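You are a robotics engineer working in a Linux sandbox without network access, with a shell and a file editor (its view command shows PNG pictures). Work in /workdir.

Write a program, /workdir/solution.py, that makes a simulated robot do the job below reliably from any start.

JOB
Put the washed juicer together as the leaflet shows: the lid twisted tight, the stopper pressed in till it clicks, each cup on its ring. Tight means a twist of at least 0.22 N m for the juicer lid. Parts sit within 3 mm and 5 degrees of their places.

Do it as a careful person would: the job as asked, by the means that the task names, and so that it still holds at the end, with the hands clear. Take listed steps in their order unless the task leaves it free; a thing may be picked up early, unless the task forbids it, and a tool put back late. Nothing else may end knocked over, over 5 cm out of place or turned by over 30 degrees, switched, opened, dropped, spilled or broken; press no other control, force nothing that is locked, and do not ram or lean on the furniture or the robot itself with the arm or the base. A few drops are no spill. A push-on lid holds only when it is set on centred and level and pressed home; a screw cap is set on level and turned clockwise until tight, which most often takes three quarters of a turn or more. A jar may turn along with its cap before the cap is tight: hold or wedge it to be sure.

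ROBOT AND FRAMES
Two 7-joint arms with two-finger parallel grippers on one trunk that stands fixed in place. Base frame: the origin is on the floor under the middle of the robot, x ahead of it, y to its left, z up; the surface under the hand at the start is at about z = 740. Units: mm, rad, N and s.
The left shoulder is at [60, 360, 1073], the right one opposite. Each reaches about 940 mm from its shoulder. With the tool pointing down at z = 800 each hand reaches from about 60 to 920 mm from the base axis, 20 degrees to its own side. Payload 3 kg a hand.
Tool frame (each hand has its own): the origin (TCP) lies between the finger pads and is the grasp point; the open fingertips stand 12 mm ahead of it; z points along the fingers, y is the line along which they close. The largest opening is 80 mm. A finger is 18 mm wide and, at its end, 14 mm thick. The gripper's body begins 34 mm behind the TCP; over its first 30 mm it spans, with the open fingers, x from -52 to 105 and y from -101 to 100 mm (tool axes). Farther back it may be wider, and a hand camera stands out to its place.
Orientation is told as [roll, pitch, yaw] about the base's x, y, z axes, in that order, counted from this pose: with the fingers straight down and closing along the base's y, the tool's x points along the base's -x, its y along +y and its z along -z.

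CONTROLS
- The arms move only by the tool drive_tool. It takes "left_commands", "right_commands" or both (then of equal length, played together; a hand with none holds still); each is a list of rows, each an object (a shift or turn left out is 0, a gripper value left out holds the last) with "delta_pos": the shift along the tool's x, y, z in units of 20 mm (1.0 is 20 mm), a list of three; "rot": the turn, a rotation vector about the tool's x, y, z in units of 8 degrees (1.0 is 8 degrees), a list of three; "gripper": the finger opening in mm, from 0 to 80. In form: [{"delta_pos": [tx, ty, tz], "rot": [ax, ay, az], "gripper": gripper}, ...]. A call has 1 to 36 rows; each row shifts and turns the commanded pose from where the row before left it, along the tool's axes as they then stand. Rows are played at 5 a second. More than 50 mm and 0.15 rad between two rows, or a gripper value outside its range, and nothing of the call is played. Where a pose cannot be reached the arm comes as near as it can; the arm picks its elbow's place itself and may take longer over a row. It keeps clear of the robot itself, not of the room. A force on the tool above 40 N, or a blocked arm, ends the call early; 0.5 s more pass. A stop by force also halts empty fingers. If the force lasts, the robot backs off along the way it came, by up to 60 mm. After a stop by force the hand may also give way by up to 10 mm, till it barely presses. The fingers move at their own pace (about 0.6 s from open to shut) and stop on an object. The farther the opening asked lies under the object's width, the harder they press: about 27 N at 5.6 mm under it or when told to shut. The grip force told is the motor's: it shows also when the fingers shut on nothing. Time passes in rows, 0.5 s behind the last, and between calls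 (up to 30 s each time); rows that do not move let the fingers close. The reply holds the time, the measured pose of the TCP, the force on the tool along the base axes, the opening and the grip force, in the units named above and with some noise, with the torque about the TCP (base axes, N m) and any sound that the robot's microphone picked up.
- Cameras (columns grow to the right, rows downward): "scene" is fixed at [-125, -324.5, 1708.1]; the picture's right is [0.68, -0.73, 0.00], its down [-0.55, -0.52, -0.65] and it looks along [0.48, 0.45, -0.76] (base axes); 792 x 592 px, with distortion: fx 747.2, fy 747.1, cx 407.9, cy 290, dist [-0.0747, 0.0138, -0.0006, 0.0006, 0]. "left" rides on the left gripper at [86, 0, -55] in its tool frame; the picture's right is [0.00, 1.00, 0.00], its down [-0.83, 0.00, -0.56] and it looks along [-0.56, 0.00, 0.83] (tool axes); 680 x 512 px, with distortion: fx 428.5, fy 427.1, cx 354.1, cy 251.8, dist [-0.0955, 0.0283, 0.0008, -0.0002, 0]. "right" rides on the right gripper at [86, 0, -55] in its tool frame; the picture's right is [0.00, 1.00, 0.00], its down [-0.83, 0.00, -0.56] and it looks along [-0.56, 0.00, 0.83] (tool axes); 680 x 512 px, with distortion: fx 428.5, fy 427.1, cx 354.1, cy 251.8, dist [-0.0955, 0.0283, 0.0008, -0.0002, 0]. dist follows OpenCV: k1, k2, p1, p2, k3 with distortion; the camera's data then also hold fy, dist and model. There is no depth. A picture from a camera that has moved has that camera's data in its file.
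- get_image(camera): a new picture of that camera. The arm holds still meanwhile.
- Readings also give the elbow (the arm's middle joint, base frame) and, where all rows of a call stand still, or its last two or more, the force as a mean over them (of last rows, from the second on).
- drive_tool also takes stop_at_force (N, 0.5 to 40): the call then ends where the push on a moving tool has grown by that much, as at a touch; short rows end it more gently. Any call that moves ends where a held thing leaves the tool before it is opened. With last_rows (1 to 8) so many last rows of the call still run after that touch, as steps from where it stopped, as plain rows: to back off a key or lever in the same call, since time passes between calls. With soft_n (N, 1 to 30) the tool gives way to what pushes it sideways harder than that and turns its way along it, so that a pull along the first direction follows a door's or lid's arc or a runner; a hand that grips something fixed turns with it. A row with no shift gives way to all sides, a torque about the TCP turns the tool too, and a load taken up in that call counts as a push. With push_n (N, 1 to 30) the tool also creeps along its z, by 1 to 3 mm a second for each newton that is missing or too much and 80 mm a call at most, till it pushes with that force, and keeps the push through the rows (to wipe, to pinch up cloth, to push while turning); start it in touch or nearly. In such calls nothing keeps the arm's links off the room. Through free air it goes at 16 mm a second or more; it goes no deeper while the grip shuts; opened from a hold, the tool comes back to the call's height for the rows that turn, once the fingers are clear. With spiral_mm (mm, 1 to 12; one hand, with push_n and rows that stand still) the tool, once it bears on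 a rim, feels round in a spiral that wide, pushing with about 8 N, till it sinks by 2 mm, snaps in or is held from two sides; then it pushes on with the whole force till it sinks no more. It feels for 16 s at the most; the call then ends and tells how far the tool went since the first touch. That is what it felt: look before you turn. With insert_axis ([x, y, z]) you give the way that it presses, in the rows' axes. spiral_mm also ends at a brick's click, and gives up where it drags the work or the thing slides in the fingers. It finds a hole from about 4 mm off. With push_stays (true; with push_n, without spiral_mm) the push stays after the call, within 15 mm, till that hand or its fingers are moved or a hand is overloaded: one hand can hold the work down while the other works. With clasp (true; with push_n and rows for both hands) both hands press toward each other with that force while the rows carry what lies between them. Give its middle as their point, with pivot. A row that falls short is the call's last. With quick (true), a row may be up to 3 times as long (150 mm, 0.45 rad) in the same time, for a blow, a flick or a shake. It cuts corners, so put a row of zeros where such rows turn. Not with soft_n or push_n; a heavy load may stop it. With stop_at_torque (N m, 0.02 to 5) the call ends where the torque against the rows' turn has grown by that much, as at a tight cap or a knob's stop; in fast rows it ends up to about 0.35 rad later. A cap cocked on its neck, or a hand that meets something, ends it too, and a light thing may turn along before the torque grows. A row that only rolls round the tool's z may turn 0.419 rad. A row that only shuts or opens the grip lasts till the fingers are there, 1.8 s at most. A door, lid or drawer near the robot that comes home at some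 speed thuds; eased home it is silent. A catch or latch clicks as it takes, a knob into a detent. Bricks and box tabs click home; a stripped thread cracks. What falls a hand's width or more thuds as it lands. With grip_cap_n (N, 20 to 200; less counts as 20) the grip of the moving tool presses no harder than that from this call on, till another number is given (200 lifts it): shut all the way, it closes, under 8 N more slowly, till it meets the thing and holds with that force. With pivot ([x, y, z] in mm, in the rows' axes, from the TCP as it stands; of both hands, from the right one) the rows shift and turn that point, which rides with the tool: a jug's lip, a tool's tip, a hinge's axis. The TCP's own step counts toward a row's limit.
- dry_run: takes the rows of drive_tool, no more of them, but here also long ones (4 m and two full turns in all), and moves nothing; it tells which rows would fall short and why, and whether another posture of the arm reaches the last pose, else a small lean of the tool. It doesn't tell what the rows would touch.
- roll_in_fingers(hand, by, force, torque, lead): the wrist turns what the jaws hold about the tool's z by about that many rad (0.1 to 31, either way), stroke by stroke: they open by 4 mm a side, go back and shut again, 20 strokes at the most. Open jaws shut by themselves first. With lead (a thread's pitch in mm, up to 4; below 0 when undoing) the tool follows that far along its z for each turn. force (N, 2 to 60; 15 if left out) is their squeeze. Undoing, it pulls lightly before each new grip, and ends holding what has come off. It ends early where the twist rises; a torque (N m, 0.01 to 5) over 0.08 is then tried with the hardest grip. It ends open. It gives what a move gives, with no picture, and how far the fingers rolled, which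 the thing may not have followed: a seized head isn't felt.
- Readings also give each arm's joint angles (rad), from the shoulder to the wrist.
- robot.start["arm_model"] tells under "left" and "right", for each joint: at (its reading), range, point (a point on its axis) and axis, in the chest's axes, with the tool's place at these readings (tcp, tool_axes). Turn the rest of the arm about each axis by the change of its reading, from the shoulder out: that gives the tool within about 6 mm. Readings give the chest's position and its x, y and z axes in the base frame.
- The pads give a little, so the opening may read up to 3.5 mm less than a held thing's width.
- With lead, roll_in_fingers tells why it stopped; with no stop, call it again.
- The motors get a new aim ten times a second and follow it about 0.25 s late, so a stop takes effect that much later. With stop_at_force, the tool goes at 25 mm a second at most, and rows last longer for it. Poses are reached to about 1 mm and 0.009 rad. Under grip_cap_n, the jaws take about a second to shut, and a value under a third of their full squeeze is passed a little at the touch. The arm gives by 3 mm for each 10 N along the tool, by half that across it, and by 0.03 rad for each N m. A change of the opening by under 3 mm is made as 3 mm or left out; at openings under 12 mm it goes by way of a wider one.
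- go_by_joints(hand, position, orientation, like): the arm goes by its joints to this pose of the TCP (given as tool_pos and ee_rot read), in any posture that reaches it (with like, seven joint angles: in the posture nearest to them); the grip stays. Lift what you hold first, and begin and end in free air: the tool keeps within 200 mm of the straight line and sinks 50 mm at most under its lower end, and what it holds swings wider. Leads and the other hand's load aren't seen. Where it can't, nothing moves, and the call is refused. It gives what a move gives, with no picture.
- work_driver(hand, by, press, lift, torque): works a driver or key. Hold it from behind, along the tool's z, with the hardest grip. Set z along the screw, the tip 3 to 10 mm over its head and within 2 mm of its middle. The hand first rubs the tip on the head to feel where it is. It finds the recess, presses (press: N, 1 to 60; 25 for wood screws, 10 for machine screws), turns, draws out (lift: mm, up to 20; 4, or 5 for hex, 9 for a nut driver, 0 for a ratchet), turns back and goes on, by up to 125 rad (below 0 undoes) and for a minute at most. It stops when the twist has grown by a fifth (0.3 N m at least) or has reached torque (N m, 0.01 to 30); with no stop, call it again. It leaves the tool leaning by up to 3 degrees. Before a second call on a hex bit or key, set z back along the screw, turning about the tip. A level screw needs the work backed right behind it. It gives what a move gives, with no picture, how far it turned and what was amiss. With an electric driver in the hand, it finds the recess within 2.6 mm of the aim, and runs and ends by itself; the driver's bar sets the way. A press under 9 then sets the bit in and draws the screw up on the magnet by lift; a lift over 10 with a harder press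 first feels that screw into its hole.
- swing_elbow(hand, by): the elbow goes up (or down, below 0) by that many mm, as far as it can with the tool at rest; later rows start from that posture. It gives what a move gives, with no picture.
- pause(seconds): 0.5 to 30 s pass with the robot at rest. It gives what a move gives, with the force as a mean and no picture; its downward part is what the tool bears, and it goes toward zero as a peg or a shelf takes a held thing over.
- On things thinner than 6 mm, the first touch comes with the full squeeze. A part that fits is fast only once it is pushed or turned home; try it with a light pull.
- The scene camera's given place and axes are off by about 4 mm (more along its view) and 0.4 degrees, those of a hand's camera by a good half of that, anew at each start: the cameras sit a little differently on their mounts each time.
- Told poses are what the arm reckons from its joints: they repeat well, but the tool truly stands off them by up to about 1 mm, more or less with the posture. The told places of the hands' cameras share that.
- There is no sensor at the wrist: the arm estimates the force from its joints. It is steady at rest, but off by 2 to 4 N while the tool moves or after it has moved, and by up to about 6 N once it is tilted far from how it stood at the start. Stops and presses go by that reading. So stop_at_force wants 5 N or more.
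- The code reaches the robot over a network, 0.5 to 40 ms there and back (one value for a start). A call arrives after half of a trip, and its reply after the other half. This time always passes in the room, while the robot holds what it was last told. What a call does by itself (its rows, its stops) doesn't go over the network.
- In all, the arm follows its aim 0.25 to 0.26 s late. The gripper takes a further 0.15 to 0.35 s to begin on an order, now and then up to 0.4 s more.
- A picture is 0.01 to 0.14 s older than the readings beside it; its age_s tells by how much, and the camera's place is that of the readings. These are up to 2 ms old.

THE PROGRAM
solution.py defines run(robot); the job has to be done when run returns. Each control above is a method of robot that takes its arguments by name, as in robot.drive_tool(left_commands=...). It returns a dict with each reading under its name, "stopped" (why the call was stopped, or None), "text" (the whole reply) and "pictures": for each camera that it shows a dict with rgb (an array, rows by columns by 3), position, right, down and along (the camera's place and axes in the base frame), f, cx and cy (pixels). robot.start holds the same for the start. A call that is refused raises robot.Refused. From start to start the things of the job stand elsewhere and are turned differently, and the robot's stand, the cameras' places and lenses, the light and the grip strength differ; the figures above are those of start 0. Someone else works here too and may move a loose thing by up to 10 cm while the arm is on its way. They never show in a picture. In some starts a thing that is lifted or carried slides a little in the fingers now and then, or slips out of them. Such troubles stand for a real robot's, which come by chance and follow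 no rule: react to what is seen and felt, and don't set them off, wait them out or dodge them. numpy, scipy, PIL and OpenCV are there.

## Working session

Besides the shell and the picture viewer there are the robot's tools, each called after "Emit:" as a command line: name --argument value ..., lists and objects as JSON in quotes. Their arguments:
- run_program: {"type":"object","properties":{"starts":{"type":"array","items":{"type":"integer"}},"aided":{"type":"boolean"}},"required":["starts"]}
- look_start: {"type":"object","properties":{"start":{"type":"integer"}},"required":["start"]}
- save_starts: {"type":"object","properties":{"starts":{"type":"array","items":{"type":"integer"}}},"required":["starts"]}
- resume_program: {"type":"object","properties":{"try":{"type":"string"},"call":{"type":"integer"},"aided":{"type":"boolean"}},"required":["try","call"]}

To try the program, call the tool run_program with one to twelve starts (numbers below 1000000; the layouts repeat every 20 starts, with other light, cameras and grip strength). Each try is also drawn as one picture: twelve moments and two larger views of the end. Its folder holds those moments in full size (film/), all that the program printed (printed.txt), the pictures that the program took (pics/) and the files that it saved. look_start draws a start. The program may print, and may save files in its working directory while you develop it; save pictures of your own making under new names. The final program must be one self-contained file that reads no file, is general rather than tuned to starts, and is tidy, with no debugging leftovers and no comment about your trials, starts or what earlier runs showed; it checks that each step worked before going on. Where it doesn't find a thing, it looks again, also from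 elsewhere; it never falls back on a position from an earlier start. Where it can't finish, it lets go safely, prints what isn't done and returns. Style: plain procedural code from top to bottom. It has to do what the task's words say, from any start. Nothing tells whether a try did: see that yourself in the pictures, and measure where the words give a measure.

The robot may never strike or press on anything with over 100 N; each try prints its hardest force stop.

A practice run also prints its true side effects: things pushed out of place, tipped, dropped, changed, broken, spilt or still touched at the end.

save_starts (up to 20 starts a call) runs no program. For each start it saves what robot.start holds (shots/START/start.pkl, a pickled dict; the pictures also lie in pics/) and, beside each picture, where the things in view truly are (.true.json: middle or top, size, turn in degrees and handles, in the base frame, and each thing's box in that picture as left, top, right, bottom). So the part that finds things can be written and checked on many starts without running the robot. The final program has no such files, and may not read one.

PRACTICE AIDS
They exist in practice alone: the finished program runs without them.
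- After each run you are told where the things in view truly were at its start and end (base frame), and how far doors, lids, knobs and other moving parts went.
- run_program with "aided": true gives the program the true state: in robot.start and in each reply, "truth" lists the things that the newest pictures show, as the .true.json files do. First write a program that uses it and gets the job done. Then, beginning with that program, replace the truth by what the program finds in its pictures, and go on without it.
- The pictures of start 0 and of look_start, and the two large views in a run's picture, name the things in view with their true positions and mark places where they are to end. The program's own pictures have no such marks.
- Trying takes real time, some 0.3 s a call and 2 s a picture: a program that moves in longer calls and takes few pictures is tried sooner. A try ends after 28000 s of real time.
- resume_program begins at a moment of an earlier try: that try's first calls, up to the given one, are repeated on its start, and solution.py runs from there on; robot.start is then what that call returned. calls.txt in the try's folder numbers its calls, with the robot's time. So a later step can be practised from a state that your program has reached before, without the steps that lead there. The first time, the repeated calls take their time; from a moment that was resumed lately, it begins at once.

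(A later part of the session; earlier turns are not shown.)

```bash
cd /workdir && cat src/c_*.py src/d_*.py
```

```text
# ---------------------------------------------------------------- pictures

LENS = frame([86, 0, -55], np.array([[0, 1, 0], [-0.8273, 0, -0.5618], [-0.5618, 0, 0.8273]]).T)
SECTORS = 8
COLOURS = ('red', 'orange', 'yellow', 'brown', 'tan', 'white', 'light', 'dark', 'plain')


def colour_maps(rgb):
    """A map with one bit for each of COLOURS, from a picture in which the lit table has the value 1."""
    hue, sat, value = cv2.split(cv2.cvtColor(rgb, cv2.COLOR_RGB2HSV))
    hue, shade = (hue + 60) % 360 - 60, min(np.median(value[:350]), 1)
    maps = dict(red=(abs(hue) < 11) & (sat > 0.3), orange=(abs(hue - 25) < 10) & (sat > 0.62),
                yellow=(abs(hue - 50) < 12) & (sat > 0.5), brown=(abs(hue - 19) < 8) & (sat > 0.28) & (value < 1.3),
                tan=(abs(hue - 31) < 7) & (abs(sat - 0.45) < 0.18), white=(sat < 0.28) & (value > 1.1 * shade),
                light=(sat < 0.25) & (value > 0.9 * shade), dark=(sat < 0.35) & (value < 0.78),
                plain=(sat < 0.2) & (value > 0.55 * shade) & (value < 1.25))
    return sum(maps[colour].astype(np.uint16) << bit for bit, colour in enumerate(COLOURS))


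def find_edges(rgb):
    """Edge points to a fraction of a pixel and, for each sector of direction, a map of the nearest one."""
    dx, dy = cv2.Sobel(rgb, cv2.CV_32F, 1, 0), cv2.Sobel(rgb, cv2.CV_32F, 0, 1)
    xx, yy, xy = (dx * dx).mean(2), (dy * dy).mean(2), (dx * dy).mean(2)
    angle = 0.5 * np.arctan2(2 * xy, xx - yy)
    size = np.sqrt((xx + yy + np.hypot(xx - yy, 2 * xy)) / 2)
    noise = max(np.median(size), 2.0)
    slopes = [(8 * size * f(angle)).astype(np.int16) for f in (np.cos, np.sin)]
    rows, cols = np.nonzero(cv2.Canny(*slopes, 8 * 1.7 * noise, 8 * 3.3 * noise, L2gradient=True))
    points, angle = np.stack([cols, rows], 1).astype(np.float32), angle[rows, cols]
    normal = np.stack([np.cos(angle), np.sin(angle)], 1)
    a, b, c = [map_coordinates(size, (points + k * normal).T[::-1], order=1, mode='nearest') for k in (-1, 0, 1)]
    points += normal * np.clip(0.5 * (a - c) / np.minimum(a - 2 * b + c, -1e-3), -0.7, 0.7)[:, None]
    nearest = np.zeros((SECTORS, *size.shape), np.uint16)
    for sector in range(SECTORS):
        chosen = np.nonzero(abs(wrap(angle - sector * np.pi / SECTORS, np.pi)) < 20 * DEG)[0]
        if len(chosen):
            others = np.ones(size.shape, np.uint8)
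            others[rows[chosen], cols[chosen]] = 0
            labels = cv2.distanceTransformWithLabels(others, cv2.DIST_L2, 5, labelType=cv2.DIST_LABEL_PIXEL)[1]
            nearest[sector] = chosen[labels - 1]
    return np.vstack([points, [[-99, -99]]]).astype(np.float32), nearest


def make_view(picture, hand, tool, opening):
    """What is kept of a picture: its edges and colours without distortion, and where it was taken."""
    lens = np.array([[picture['f'], 0, picture['cx']], [0, picture['fy'], picture['cy']], [0, 0, 1]])
    size = picture['rgb'].shape[1::-1]
    maps = cv2.initUndistortRectifyMap(lens, np.array(picture['dist']), None, lens, size, cv2.CV_32F)
    rgb = cv2.remap(picture['rgb'].astype(np.float32), *maps, cv2.INTER_CUBIC, None, cv2.BORDER_REPLICATE)
    rgb = cv2.GaussianBlur(rgb, (0, 0), 0.8)
    points, nearest = find_edges(rgb)
    greys = state.setdefault('greys', {}).setdefault(hand, [])
    greys.append(np.median(rgb[:350], (0, 1)))
    fingers = [('finger', tool @ upright([0, side * opening / 2, 0], (1 - side) * np.pi / 2)) for side in (1, -1)]
    return dict(hand=hand, tool=tool, lens=lens, size=np.array(size), points=points, nearest=nearest,
                colours=colour_maps(np.maximum(rgb, 0) / np.median(greys[:8], 0)), fingers=fingers)


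def camera_of(view):
    return view['tool'] @ LENS @ mount.get(view['hand'], np.eye(4))


def project(view, points):
    """The pixels of points in the base frame, and their depths."""
    seen = local(camera_of(view), points) @ view['lens'].T
    return seen[..., :2] / np.maximum(seen[..., 2:], 1e-3), seen[..., 2]


def in_picture(view, pixels):
    return ((pixels > 3) & (pixels < view['size'] - 4)).all(-1)


def cell(view, pixels):
    """Row and column of the pixels."""
    index = np.clip(pixels + 0.5, 0, view['size'] - 1).astype(np.intp)
    return index[..., 1], index[..., 0]


def sector_of(normals):
    return np.round(np.arctan2(normals[..., 1], normals[..., 0]) * SECTORS / np.pi).astype(np.intp) % SECTORS


def normals_of(view, points, tangents):
    along = unit(project(view, points + 0.1 * tangents)[0] - project(view, points)[0])
    return along[..., ::-1] * [-1, 1]


def in_sight(view, points, scene):
    """Which points lie in the picture with nothing of the scene, a list of (name, place), before them."""
    eye = camera_of(view)[:3, 3]
    free = in_picture(view, project(view, points)[0])
    rays, length = unit(eye - points), np.linalg.norm(eye - points, axis=1)
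    for name, place in scene + view['fingers']:
        middle, reach = carry(place, SHAPES[name]['middle']), SHAPES[name]['reach']
        closest = ((middle - points) * rays).sum(1)
        chord = np.sqrt(np.maximum(reach ** 2 - ((middle - points) ** 2).sum(1) + closest ** 2, 0))
        first, last = np.maximum(closest - chord, 1.5), np.minimum(closest + chord, length)
        hit = np.nonzero(free & (last > first))[0]
        if len(hit):
            steps = first[hit, None] + (last - first)[hit, None] * np.linspace(0, 1, 64) ** 1.3
            path = local(place, points[hit, None] + steps[..., None] * rays[hit, None])
            free[hit] = gap(name, path.astype(np.float32), True).min(1) > (1.0 if name == 'finger' else -0.3)
    return free


def edges_from(eye, name, place):
    """The edges of a thing as seen from the eye: points and tangents in the base frame."""
    eye, model = local(place, eye), SHAPES[name]
    edges = [model['edges']]
    cones = [(*s['low'], s['z'][0], *s['high'], s['z'][1], s['x']) for s in model['solids'] if 'x' in s]
    for r0, z0, r1, z1, x in cones if tilt_of(place) > FALLEN else model['flanks']:
        cosine = (r0 + (r1 - r0) / (z1 - z0) * (eye[2] - z0)) / max(np.hypot(eye[0] - x, eye[1]), 1e-6)
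        for side in (1, -1) if abs(cosine) < 0.9 else ():
            out = heading(np.arctan2(eye[1], eye[0] - x) + side * np.arccos(cosine))
            edges.append(line(r0 * out + [x, 0, z0], r1 * out + [x, 0, z1]))
    edges = np.vstack(edges)
    return carry(place, edges[:, :3]), edges[:, 3:] @ place[:3, :3].T


def paint_of(name, place):
    """The colours of a thing, each with its points in the base frame."""
    paint, skin = SHAPES[name]['paint'], SHAPES[name]['skin']
    if tilt_of(place) > FALLEN and len(paint) == 1:
        paint = [(paint[0][0], 0.93 * skin[::len(skin) // 150 + 1] + 0.07 * SHAPES[name]['middle'])]
    return [(COLOURS.index(colour), carry(place, spots)) for colour, spots in paint]


def pixel_rates(view, points, pivot):
    """How the pixels of points change with each of the six parts of a twist about the pivot."""
    moves = [0.1 * axis + 0 * points for axis in np.eye(3)]
    moves += [np.cross(1e-3 * axis, points - pivot) for axis in np.eye(3)]
    rates = np.stack([project(view, points + move)[0] - project(view, points)[0] for move in moves], -1)
    return rates / np.repeat([0.1, 1e-3], 3)


def expected(view, group, others, pivot):
    """What the view should show of a group of things: its edges and its coloured points."""
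    eye = camera_of(view)[:3, 3]
    points, tangents = map(np.vstack, zip(*[edges_from(eye, *thing) for thing in group]))
    paint = [entry for thing in group for entry in paint_of(*thing)]
    colours = np.concatenate([np.full(len(spots), colour) for colour, spots in paint])
    spots = np.vstack([spots for _, spots in paint])
    free = in_sight(view, np.vstack([points, spots]), group + others)
    edge_free, spot_free = free[:len(points)], free[len(points):]
    points, spots = points[edge_free], spots[spot_free]
    pixels, depth = project(view, points)
    normals = normals_of(view, points, tangents[edge_free])
    return dict(view=view, pixels=pixels, normals=normals, sectors=sector_of(normals),
                rates=pixel_rates(view, points, pivot), slack=np.hypot(0.8, 0.25 * view['lens'][0, 0] / depth),
                colours=colours[spot_free], spots=project(view, spots)[0], spot_rates=pixel_rates(view, spots, pivot))


def misses(model, twists):
    """For each twist: the way from each expected edge point to the nearest edge, across it and in all."""
    view = model['view']
    pixels = model['pixels'] + np.tensordot(twists, model['rates'], (1, 2))
    way = view['points'][view['nearest'][(model['sectors'], *cell(view, pixels))]] - pixels
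    across = (way * model['normals']).sum(-1)
    return across, np.maximum(abs(across), np.linalg.norm(way, axis=-1) - 1.0)


def colours_met(model, twists):
    """For each twist: how many of the expected coloured points show their colour."""
    view, pixels = model['view'], model['spots'] + np.tensordot(twists, model['spot_rates'], (1, 2))
    return (view['colours'][cell(view, pixels)] >> model['colours'] & 1).sum(1)


def freedom(shift, turn, axes=np.eye(3)):
    """Twists, as columns, that are one standard deviation of a place along and about the given axes."""
    spread = np.kron(np.eye(2), axes) * np.concatenate([shift, np.array(turn) * DEG])
    return spread[:, spread.any(0)]


def fit(views, group, others, spread, pivot=None, starts=120):
    """Moves a group of things as one body, within the spread, till its edges lie on those of the views.
    Gives the motion, the shares of its edges and colours that the views bear out, and the edges' count."""
    pivot = group[0][1][:3, 3] if pivot is None else pivot
    motion, best, size = np.eye(4), np.zeros(spread.shape[1]), spread.shape[1]
    for scatter, widths in ((1.2, (4, 3, 2, 1.5, 1, 1)), (0.25, (2, 1.5, 1, 1, 1))):
        moved = [(name, motion @ place) for name, place in group]
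        models = [expected(view, moved, others, carry(motion, pivot)) for view in views]
        models = [model for model in models if len(model['pixels']) > 5]
        count = sum(len(model['pixels']) for model in models)
        if not models:
            return dict(motion=motion, edges=0.0, colour=0.0, count=0, models=[])
        weight = min(0.5, 8 / count ** 0.5)
        tries = scatter * rng.standard_normal((starts if scatter > 1 else starts // 4, size))
        tries[0] = 0
        for width in widths:
            normal, pull = np.eye(size), -(best + tries)
            for model in models:
                rates = np.einsum('ni,nij->nj', model['normals'], model['rates']) @ spread
                across, apart = misses(model, tries @ spread.T)
                slack = width * model['slack']
                trust = weight * np.exp(-0.5 * (apart / slack) ** 2) / model['slack'] ** 2
                normal = normal + np.tensordot(trust, rates[:, :, None] * rates[:, None], 1)
                pull = pull + (trust * across) @ rates
            tries = tries + np.linalg.solve(normal, pull[..., None])[..., 0]
        twists = tries @ spread.T
        edges = sum(np.exp(-0.5 * (misses(m, twists)[1] / m['slack']) ** 2).sum(1) for m in models)
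        colour = sum(colours_met(m, twists) for m in models)
        k = np.argmax(weight * (edges + 0.3 * colour) - 0.5 * ((best + tries) ** 2).sum(1))
        best, motion = best + tries[k], shifted(twists[k], carry(motion, pivot)) @ motion
    spots = sum(len(model['spots']) for model in models)
    return dict(motion=motion, edges=edges[k] / count, colour=(colour[k] + 0.5) / (spots + 1), count=count,
                models=models, twist=twists[k])


# ---------------------------------------------------------------- finding things

GRID = 2.0


def scene(*without):
    """All known things but the named ones, as a list of (name, place)."""
    return [(name, place) for name, place in where.items() if name not in without]


def on_table(name, shift=3.0, turn=3.0):
    return freedom([shift, shift, 0.5], [0, 0, turn if SHAPES[name]['period'] else 0])


def open_pixels(view, blockers):
    """A map of the pixels that are not covered by the fingers or the given things."""
    covered = np.zeros(view['size'][::-1], np.uint8)
    for name, place in blockers + view['fingers']:
        skin = SHAPES[name]['skin']
        pixels, depth = project(view, carry(place, skin[skin[:, 2] > 8] if name == 'motor' else skin))
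        if (depth > 20).any():
            cv2.fillConvexPoly(covered, cv2.convexHull(pixels[depth > 20].astype(np.int32)), 1)
    return covered == 0


def layer(views, masks, xs, ys, z, slack):
    """How well the views together show an edge of each direction, and each colour, over a level plane:
    from 0 to 255."""
    grid = np.stack([*np.meshgrid(xs, ys, indexing='ij'), np.full((len(xs), len(ys)), z)], -1).reshape(-1, 3)
    total, count = np.zeros((SECTORS + len(COLOURS), len(grid)), np.float32), np.full(len(grid), 0.3, np.float32)
    for view, mask in zip(views, masks):
        pixels, depth = project(view, grid)
        seen = np.nonzero(in_picture(view, pixels) & mask[cell(view, pixels)])[0]
        pixels, reach = pixels[seen].astype(np.float32), slack * view['lens'][0, 0] / depth[seen]
        index = cell(view, pixels)
        steps = [project(view, grid[seen] + axis)[0] - pixels for axis in np.eye(3)[:2]]
        for sector in range(SECTORS):
            along = steps[0] * np.cos(sector * np.pi / SECTORS) + steps[1] * np.sin(sector * np.pi / SECTORS)
            way = view['points'][view['nearest'][(sector_of(along[:, ::-1] * [-1, 1]), *index)]] - pixels
            total[sector, seen] += np.exp(-0.5 * np.minimum((way ** 2).sum(1) / reach ** 2, 50))
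        total[SECTORS:, seen] += view['colours'][index] >> np.arange(len(COLOURS))[:, None] & 1
        count[seen] += 1
    return np.round(255 * total / count).astype(np.uint8).reshape(-1, len(xs), len(ys))


def guesses(views, name, low, high, blockers, slack=1.5, number=5):
    """The likeliest places of a thing that stands on the table between the corners low and high."""
    model, margin = SHAPES[name], int(SHAPES[name]['radius'] / GRID) + 16
    xs, ys = [np.arange(low[i] - margin * GRID, high[i] + margin * GRID, GRID) for i in (0, 1)]
    masks = [open_pixels(view, blockers) for view in views]
    marks = model['marks'][::len(model['marks']) // 90 + 1]
    paint = [(SECTORS + COLOURS.index(colour), spots[::len(spots) // 15 + 1]) for colour, spots in model['paint']]
    heights = {round(z) for points in [marks] + [spots for _, spots in paint] for z in points[:, 2]}
    strips = np.array_split(xs, len(xs) // 80 + 1)
    layers = {z: np.hstack([layer(views, masks, strip, ys, TABLE + z, slack) for strip in strips]) for z in heights}

    def mean(kinds, points):
        cells = np.round(points[:, :2] / GRID).astype(int) + margin
        total = np.zeros((len(xs) - 2 * margin, len(ys) - 2 * margin), np.uint16)
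        for kind, (i, j), z in zip(kinds, cells, points[:, 2]):
            total += layers[round(z)][kind, i:i + len(total), j:j + total.shape[1]]
        return total / (255 * len(points))

    yaws = np.arange(0, model['period'] or 1e-3, min(2.5 * slack / model['radius'], 0.2))
    score, best_yaw = 0.0, 0.0
    for yaw in yaws:
        turn = upright([0, 0, 0], yaw)
        kinds = sector_of(carry(turn, marks[:, 3:]))
        value = mean(kinds, carry(turn, marks[:, :3]))
        for kind, spots in paint:
            value = value * (0.25 + mean([kind] * len(spots), carry(turn, spots)))
        score, best_yaw = np.maximum(score, value), np.where(value > score, yaw, best_yaw)
    grid = np.stack(np.meshgrid(xs[margin:-margin], ys[margin:-margin], [TABLE], indexing='ij'), -1)[:, :, 0]
    for other, place in scene(name):
        if place[2, 3] < TABLE + 3:
            score[gap(other, local(place, grid + 3 * UP)) < 3] = 0
            score[np.linalg.norm(grid - place[:3, 3], axis=-1) < 25] = 0
    found = []
    for _ in range(number):
        k = np.unravel_index(score.argmax(), score.shape)
        found.append(upright(grid[k], best_yaw[k]))
        score[np.linalg.norm(grid - grid[k], axis=-1) < 8] = 0
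    return found


def merit(result, by_colour=0.7):
    """How well the views bear a fit out, from 0 to 1."""
    return result['edges'] * (1 - by_colour + by_colour * result['colour']) * result['count'] / (result['count'] + 10)


def search(views, name, low, high, slack=1.5):
    """The best place for a thing on the table, and how well the views bear it out."""
    blockers = [thing for thing in scene(name) if thing[0] in ('motor', 'leaflet')]
    best = (0.0, None)
    for place in guesses(views, name, low, high, blockers, slack):
        near = [view for view in views if in_picture(view, project(view, carry(place, SHAPES[name]['skin']))[0]).any()]
        result = fit(near, [(name, place)], scene(name), on_table(name, 2 * slack, 2.0), starts=40)
        if merit(result) > best[0]:
            best = (merit(result), result['motion'] @ place)
    return best


def leeway(name, place, shift, turn):
    """How far the place of a thing that stands or lies somewhere may be off."""
    return on_table(name, shift, turn) if tilt_of(place) < 2 * DEG else freedom([shift, shift, 1.0], [2, 2, turn])


def odd_spots(views, name, low, high, number=4):
    """Points on the table at which the views show edges and the colour of a thing, and no known thing stands."""
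    model = SHAPES[name]
    xs, ys = [np.arange(low[i], high[i], 4.0) for i in (0, 1)]
    masks = [open_pixels(view, scene(name)) for view in views]
    shown = layer(views, masks, xs, ys, TABLE + 0.7 * model['radius'], 3.0) / 255
    edges, colour = [cv2.GaussianBlur(part, (0, 0), model['reach'] / 8)
                     for part in (shown[:SECTORS].mean(0), shown[SECTORS + COLOURS.index(model['paint'][-1][0])])]
    score, grid = edges * (0.1 + colour), np.stack(np.meshgrid(xs, ys, [TABLE], indexing='ij'), -1)[:, :, 0]
    spots = []
    while len(spots) < number and score.max() > 0:
        spots.append(grid[np.unravel_index(score.argmax(), score.shape)])
        score[np.linalg.norm(grid - spots[-1], axis=-1) < 0.7 * model['reach']] = 0
    return spots


def search_fallen(views, name, spots):
    """The best place for a thing that has fallen near one of the spots, on to the table or on to the
    plate of the motor, and how well the views bear it out."""
    model, found = SHAPES[name], [(0.0, None)]
    for spot in spots:
        on_plate = gap('motor', local(where['motor'], spot + 3 * UP)) < 0
        spot = spot + 6 * UP * on_plate
        near = [view for view in views if in_picture(view, project(view, spot + 10 * UP)[0])][:5]
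        for rest in model['rests'] + [(0, 0)] * int(on_plate):
            lying = laid_down(name, Rotation.from_rotvec(np.array([*rest, 0]) * DEG).as_matrix())
            turns = model['period'] or rest[1] % 180
            spread, trials = freedom([model['reach'] / 4] * 2 + [1.0], [0, 0, 8 * bool(turns)]), []
            for yaw in np.arange(0, 360 if turns else 1, 20) * DEG:
                place = upright(spot, yaw) @ lying
                result = fit(near, [(name, place)], scene(name), spread, spot, starts=48)
                trials.append((merit(result), result['motion'] @ place))
            for _, place in sorted(trials, key=lambda trial: -trial[0])[:2]:
                middle = carry(place, model['middle'])
                result = fit(near, [(name, place)], scene(name), leeway(name, place, 3, 4), middle)
                found.append((merit(result), result['motion'] @ place))
    return max(found, key=lambda entry: entry[0])


def sighting(view, name, place):
    """How far a view shows a thing off its place, as x, y, z and yaw; the weight of that; and how it
    changes with a twist of the camera. None if the thing does not show well."""
    spread = freedom([2.5, 2.5, 2.5 if name == 'pads' else 1.5], [0, 0, bool(SHAPES[name]['period'])])
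    result = fit([dict(view, fingers=[]) if name == 'pads' else view], [(name, place)], scene(name), spread, starts=40)
    if result['edges'] < 0.4 or result['count'] < 0.3 * len(SHAPES[name]['marks']):
        return None
    model, camera, parts = result['models'][0], camera_of(view), [0, 1, 2, 5]
    apart = misses(model, result['twist'][None])[1][0]
    rates = np.einsum('ni,nij->nj', model['normals'], model['rates'])[:, parts]
    known = (rates.T * np.exp(-0.5 * (apart / model['slack']) ** 2) / model['slack'] ** 2) @ rates * 0.3
    spread = np.linalg.inv(known + np.diag([1e-3, 1e-3, 1e-3, 1.0])) + np.diag([0.3, 0.3, 0.5, 0.003]) ** 2
    effect = -np.kron(np.eye(2), camera[:3, :3])
    effect[:3, 3:] = -np.cross(camera[:3, :3].T, place[:3, 3] - camera[:3, 3]).T
    seen = np.append((result['motion'] @ place - place)[:3, 3], yaw_of(result['motion']))
    return seen, np.linalg.inv(spread), effect[parts]


def calibrate(views, names):
    """Adjusts the mounts of the cameras and the places of the things till all views agree, and show
    the pads of the open fingers where they are."""
    size = 12 + 3 * len(names)
    normal = np.diag(np.concatenate([np.tile([2.0] * 3 + [0.005] * 3, 2), np.tile([5, 5, 0.1], len(names))]) ** -2.0)
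    mounts = [mount.setdefault(hand, np.eye(4)) for hand in HANDS]
    so_far = np.ravel([[place[:3, 3], Rotation.from_matrix(place[:3, :3]).as_rotvec()] for place in mounts])
    pull = -normal[:, :12] @ so_far
    rows = []
    for view in views:
        for n, name in enumerate([*names, 'pads']):
            found = sighting(view, name, where.get(name, view['tool']))
            if found:
                effect = np.zeros((4, size + 3))
                effect[:, 6 * HANDS.index(view['hand']) + np.arange(6)] = found[2]
                effect[[0, 1, 3], 12 + 3 * n + np.arange(3)] = 1
                rows.append((effect[:, :size], found[1], found[0]))
    step = np.zeros(size)
    for tolerance in (1e4, 30, 10, 10):
        trust = [1 / (1 + (seen - a @ step) @ w @ (seen - a @ step) / tolerance) for a, w, seen in rows]
        step = np.linalg.solve(normal + sum(t * a.T @ w @ a for t, (a, w, _) in zip(trust, rows)),
                               pull + sum(t * a.T @ w @ seen for t, (a, w, seen) in zip(trust, rows)))
    for hand, twist in zip(HANDS, step[:12].reshape(2, 6)):
        mount[hand] = mount[hand] @ shifted(twist, np.zeros(3))
    for name, (x, y, yaw) in zip(names, step[12:].reshape(-1, 3)):
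        where[name] = upright([*where[name][:2, 3] + [x, y], TABLE], yaw_of(where[name]) + yaw)
```

```bash
cd /workdir && cat src/e_*.py
```

```text
# ---------------------------------------------------------------- arms

SIDE = {'left': 1, 'right': -1}
OTHER = {'left': 'right', 'right': 'left'}
PARKED = {hand: np.array([480, 360 * SIDE[hand], 1260, 0, 0, 0.0]) for hand in HANDS}
JOINT_LOW = np.array([-2.7, -1.6, -1.0, 0.2, -2.7, 0.12, -3.5])
JOINT_HIGH = np.array([1.2, 1.6, 1.0, 3.02, 2.7, 3.0, 1.93])


def posture(hand, poses):
    """For poses of a hand, with the elbow up: joint angles, wrist, elbow, the arm's stretch and the forearm's axis."""
    side, axes = SIDE[hand], tool_axes(poses.reshape(-1, 6)).reshape(*poses.shape[:-1], 3, 3)
    shoulder, z = np.array([60, 360 * side, 1073.0]), axes[..., 2]
    upper, fore = np.hypot(316, 82.5), np.hypot(384, 82.5)

    def angle(a, b, about):
        return np.arctan2((np.cross(a, b) * about).sum(-1), (a * b).sum(-1))

    def swung(by):
        return np.sin(by)[..., None] * out + np.cos(by)[..., None] * UP

    flange = poses[..., :3] - 207 * z
    along = unit((flange - shoulder) * [1, 1, 0]) - 0.5 * UP
    for _ in range(8):
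        offset = unit(along - (along * z).sum(-1, keepdims=True) * z)
        wrist = flange - 88 * offset
        stretch, out = np.linalg.norm(wrist - shoulder, axis=-1), unit((wrist - shoulder) * [1, 1, 0])
        dip = np.arccos((wrist - shoulder)[..., 2] / stretch)
        rise = dip - np.arccos(np.clip((upper ** 2 + stretch ** 2 - fore ** 2) / (2 * upper * stretch), -1, 1))
        fall = dip + np.arccos(np.clip((fore ** 2 + stretch ** 2 - upper ** 2) / (2 * fore * stretch), -1, 1))
        fall += np.arctan2(82.5, 384)
        along = swung(fall)
    lean = rise - np.arctan2(82.5, 316)
    joints = np.stack([-side * np.arctan2(out[..., 1], out[..., 0]), lean, 0 * lean, fall - lean,
                       -side * angle(np.cross(UP, out), unit(np.cross(along, z)), along),
                       np.arccos(np.clip((along * z).sum(-1), -1, 1)),
                       wrap(np.pi / 4 - side * angle(offset, -axes[..., 0], z)) - np.pi / 4], -1)
    return joints, wrist, shoulder + upper * swung(rise), stretch, along


def strain(hand, poses):
    """A cost for poses that are near the end of the arm's range; infinite beyond it."""
    joints, _, _, stretch, _ = posture(hand, poses)
    room = np.minimum(joints - JOINT_LOW, JOINT_HIGH - joints).min(-1)
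    cost = 0.03 * np.maximum(stretch - 640, 0) ** 2 + 600 * np.maximum(0.35 - room, 0) ** 2
    return np.where((room > 0) & (stretch < 712), cost, np.inf)


def unwound(hand, poses, last_joint=-np.pi / 4):
    """The same poses with the yaw counted so that the last joint is within half a turn of an angle."""
    poses = np.array(poses, float)
    middle = np.arctan2(poses[..., 1] - 360 * SIDE[hand], poses[..., 0] - 60) + SIDE[hand] * last_joint
    poses[..., 5] = middle + wrap(poses[..., 5] - middle)
    return poses


def moved(pose, offset):
    return pose + np.append(offset, [0, 0, 0])


def pose_from(hand, tools):
    angles = Rotation.from_matrix(tools[..., :3, :3] @ TOOL_DOWN).as_euler('xyz')
    return unwound(hand, np.concatenate([tools[..., :3, 3], angles], -1))


def act(control, **arguments):
    reply = getattr(state['robot'], control)(**arguments)
    if 'left_tool_pos' in reply:
        state['readings'] = reply
        state['snapped'] |= 'heard: snap' in reply['text']
    return reply


def drive(hand, rows, **options):
    return act('drive_tool', **{hand + '_commands': rows}, **options)


def reading(hand, name):
    return state['readings'][hand + '_' + name]


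def pose_of(hand):
    return unwound(hand, [*reading(hand, 'tool_pos'), *reading(hand, 'ee_rot')], reading(hand, 'joint angles')[6])


def between(a, b, step, turn):
    count = int(max(np.linalg.norm((b - a)[:3]) / step, np.linalg.norm((b - a)[3:]) / turn)) + 1
    return np.linspace(a, b, count + 1)


def rows_through(hand, poses, step=40.0, turn=0.13):
    """Rows that lead from where the hand is through the poses, with a halt at each corner."""
    rows, last = [], pose_of(hand)
    for pose in poses:
        way = between(last, pose, step, turn)
        axes = tool_axes(way)
        rows += [{}] if rows else []
        for i in range(len(way) - 1):
            rows.append({'delta_pos': ((way[i + 1] - way[i])[:3] @ axes[i] / 20).tolist(),
                         'rot': (Rotation.from_matrix(axes[i].T @ axes[i + 1]).as_rotvec() / (8 * DEG)).tolist()})
        last = pose
    return rows


def move(hand, *poses, step=40.0, turn=0.13, **options):
    """Moves through the poses in straight lines; gives the last reply."""
    rows = rows_through(hand, poses, step, turn)
    for first in range(0, len(rows), 36):
        reply = drive(hand, rows[first:first + 36], **options)
        if reply['stopped'] or 'out of reach' in reply['text']:
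            break
    return reply


def feel(hand, pose, step=5.0, force=6.0):
    """Moves slowly toward a pose till something is touched; gives the way that is left. As the force
    reading is noisy, a stop counts as a touch only if a second push gets no farther."""
    left = np.inf
    for _ in range(5):
        stopped = move(hand, pose, step=step, stop_at_force=force)['stopped']
        before, left = left, np.linalg.norm((pose - pose_of(hand))[:3])
        if not stopped or left < 4.5 or before - left < 1.5:
            break
    check_hold(hand)
    return left


def nudge(hand, up):
    """Raises the aim of the hand, or lowers it; against something that gives a steady push."""
    drive(hand, rows_through(hand, [moved(pose_of(hand), up * UP)], 15) + [{}])


def check_hold(hand):
    """Makes sure that the load of a hand is still in it. A weak grip is read again after a while."""
    def empty():
        return reading(hand, 'grip_width') < 1.2 or reading(hand, 'finger_force') < 1.5

    if hand in held and empty() and act('pause', seconds=1.5) and empty():
        name, inside = held.pop(hand)
        state['lost'][name] = (tool_frame(pose_of(hand)) @ inside)[:3, 3]
        raise Trouble('the %s is not in the %s hand' % (name, hand))


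def set_grip(hand, opening):
    if abs(reading(hand, 'grip_width') - opening) > 1:
        drive(hand, [{'gripper': float(opening)}])


def look(hand):
    picture = act('get_image', camera=hand)['pictures'][hand]
    return make_view(picture, hand, tool_frame(pose_of(hand)), reading(hand, 'grip_width'))


# ---------------------------------------------------------------- keeping clear

def hand_balls(opening):
    """Balls that enclose the hand, as rows of x, y, z and radius in the tool frame."""
    finger = ((6.5, 7, 9, 3), (3, 7, 5, 7), (3, 7, -2, 7), (3, 8, -9, 8), (3, 11, -17, 10), (3, 14, -26, 12))
    parts = [(a * x, b * (opening / 2 + y), z, r) for x, y, z, r in finger for a in (1, -1) for b in (1, -1)]
    parts += [(x, y, -46, 12) for x in (-10, 10) for y in np.linspace(-91, 91, 13)]
    parts += [(0, y, -78, 33) for y in np.linspace(-73, 73, 5)]
    parts += [(-38, 0, -60, 20), (86, -5, -66, 19), (86, 5, -66, 19), (55, 0, -82, 14), (0, -60, -127, 36),
              (0, 0, -135, 50), (0, 0, -175, 54), (0, 0, -207, 64)]
    return np.array(parts, float)


def balls(hand, poses, opening, load=None):
    """Centres and radii of balls that enclose the hand, its load, a (name, place in the tool), and the
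    forearm, which reaches the wrist by a plate on its inner side."""
    parts, axes = hand_balls(opening), tool_axes(poses)
    if load:
        skin = SHAPES[load[0]]['skin']
        parts = np.vstack([parts, [(*point, 2) for point in carry(load[1], skin[::len(skin) // 90 + 1])]])
    _, wrist, elbow, _, along = posture(hand, poses)
    inward = SIDE[hand] * unit(np.cross(axes[..., 2], along))
    arm = [wrist + share * (elbow - wrist) for share in np.linspace(0, 1, 6)]
    arm += [wrist - back * along + out * inward for back, out in ((0, 85), (70, 85), (140, 75), (210, 50))]
    centres = poses[:, None, :3] + np.einsum('pij,bj->pbi', axes, parts[:, :3])
    return np.concatenate([centres, np.stack(arm, 1)], 1), np.append(parts[:, 3], [64] * 6 + [48, 42, 42, 48])


def clearance(hand, poses, opening, things, other, load=None):
    """For each pose: the room to the table, the other arm and each thing, and how far the hand
    sticks out of the area in which the things were found, beyond which there may be walls."""
    centres, radii = balls(hand, poses, opening, load)
    theirs, their_radii = balls(OTHER[hand], other[None], 80)
    mine, large = radii > 15, their_radii > 15
    apart = np.linalg.norm(centres[:, mine, None] - theirs[0, large], axis=-1) - radii[mine, None] - their_radii[large]
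    room = [(centres[..., 2] - radii).min(1) - TABLE, apart.min((1, 2)) - 10]
    for name, place in things:
        points = local(place, centres)
        gaps = np.linalg.norm(points - SHAPES[name]['middle'], axis=-1) - SHAPES[name]['reach']
        near = gaps < radii + 30
        gaps[near] = gap(name, points[near])
        room.append((gaps - radii).min(1))
    left, right, back = state['area']
    beyond = np.maximum.reduce([centres[..., 1] - left, right - centres[..., 1], centres[..., 0] - back]) + radii
    return np.stack(room, 1), np.maximum(beyond.max(1), 0)


def smooth(hand, poses):
    """Whether the arm can follow each row of poses without a leap of its joints."""
    leaps = abs(np.diff(posture(hand, poses)[0], axis=-2)).max((-1, -2))
    return np.isfinite(strain(hand, poses[..., 1:, :])).all(-1) & (leaps < 0.6)


def routes(hand, goal):
    """Clear ways to a pose, each up or down, across, and up or down, the best first. A hand that leans
    may straighten on the way. Those that come near the other arm or stick out of the work area are
    left till last."""
    start = pose_of(hand)
    around = (reading(hand, 'grip_width'), scene(), pose_of(OTHER[hand]), held.get(hand))
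    ends, stuck_out = clearance(hand, np.array([start, goal]), *around)
    halfway = (start + goal)[:2] / 2
    hubs = [halfway, [480, 200 * SIDE[hand]], [0.5 * min(start[0], goal[0]) + 180, halfway[1]]]
    choices, doubtful = [], []
    for z in [start[2], goal[2], *np.arange(min(start[2], goal[2], 980) + 20, 1200, 30)]:
        for lean in (1, 0) if abs(np.append(start[3:5], goal[3:5])).max() > 20 * DEG else [1]:
            a, b = [np.array([*pose[:2], z, *pose[3:5] * lean, pose[5]]) for pose in (start, goal)]
            bends = [[a, np.append(hub, a[2:]), np.append(hub, last[2:]), last]
                     for hub in hubs for last in (b, moved(b, max(goal[2] - z, 0) * UP))]
            for way in [[a, b]] + bends:
                length = sum(np.linalg.norm((q - p)[:3]) for p, q in zip([start, *way], [*way, goal]))
                choices.append((length + 0.2 * abs(z - 1020) + 40 * len(way) - 100 * lean, way))
    for _, way in sorted(choices, key=lambda choice: choice[0]):
        legs = [between(start, way[0], 15, 0.12), np.vstack([between(p, q, 15, 0.12) for p, q in zip(way, way[1:])]),
                between(way[-1], goal, 15, 0.12)]
        poses = np.vstack(legs)
        if not smooth(hand, poses[np.isfinite(strain(hand, poses)).argmax():]):
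            continue
        room, beyond = clearance(hand, poses, *around)
        first, last = [np.minimum(end, 2) - 1.5 + np.minimum(25 * abs(leg - pose)[:, 3:].max(1, keepdims=True), 11)
                       for end, leg, pose in zip(ends, legs[::2], (start, goal))]
        across = np.tile(np.append(110, np.full(room.shape[1] - 1, 12)), (len(legs[1]), 1))
        short = (np.vstack([first, across, last]) - room).max(0)
        doubt = max(short[1], beyond.max() - stuck_out.max() - 8)
        corners = [*way, goal]
        if np.delete(short, 1).max() <= 0:
            if doubt <= 0:
                yield corners
            elif doubt < 60:
                doubtful.append((doubt, corners))
    yield from [corners for _, corners in sorted(doubtful, key=lambda entry: entry[0])]


def in_reach(hand, poses):
    rows = [row for row in rows_through(hand, poses, 150, 0.5) if row]
    return 'fall short' not in state['robot'].dry_run(**{hand + '_commands': rows[:36]})['text']


def untwist(hand):
    """As an arm moves, its first and third joints wind up against each other and its elbow leans out,
    to where there may be a wall. This turns them back, if the hand is in free air."""
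    pose, before = pose_of(hand), np.inf
    room = clearance(hand, pose[None], reading(hand, 'grip_width'), scene(), pose_of(OTHER[hand]), held.get(hand))[0]
    for _ in range(4 if room.min() > 20 else 0):
        joints = np.array(reading(hand, 'joint angles'))
        winding = joints[2] - 0.58 * posture(hand, pose)[0][0] - 0.1
        if not 0.25 < abs(winding) < before - 0.05:
            return
        before, joints[:3] = abs(winding), joints[:3] + np.clip(winding, -0.6, 0.6) * np.array([1, 0, -1])
        try:
            act('go_by_joints', hand=hand, position=pose[:3].tolist(), orientation=wrap(pose[3:]).tolist(),
                like=joints.tolist())
        except state['robot'].Refused:
            return
        check_hold(hand)


def travel(hand, goal):
    """Takes a hand to a pose by a clear way, in short stages."""
    way = next((way for _, way in zip(range(12), routes(hand, unwound(hand, goal))) if in_reach(hand, way)), None)
    if way is None:
        raise Trouble('no clear way for the %s hand' % hand)
    for corner in way:
        if abs((corner - pose_of(hand)) * [1, 1, 1, 100, 100, 100]).max() > 2.5:
            for stage in between(pose_of(hand), corner, 230, 2.4)[1:]:
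                stopped = move(hand, stage)['stopped']
                check_hold(hand)
                if stopped or np.linalg.norm((pose_of(hand) - stage)[:3]) > 12:
                    raise Trouble('the %s hand was stopped on its way' % hand)
                untwist(hand)


def park(hand):
    if abs(pose_of(hand) - PARKED[hand]).max() > 5:
        travel(hand, PARKED[hand])
```

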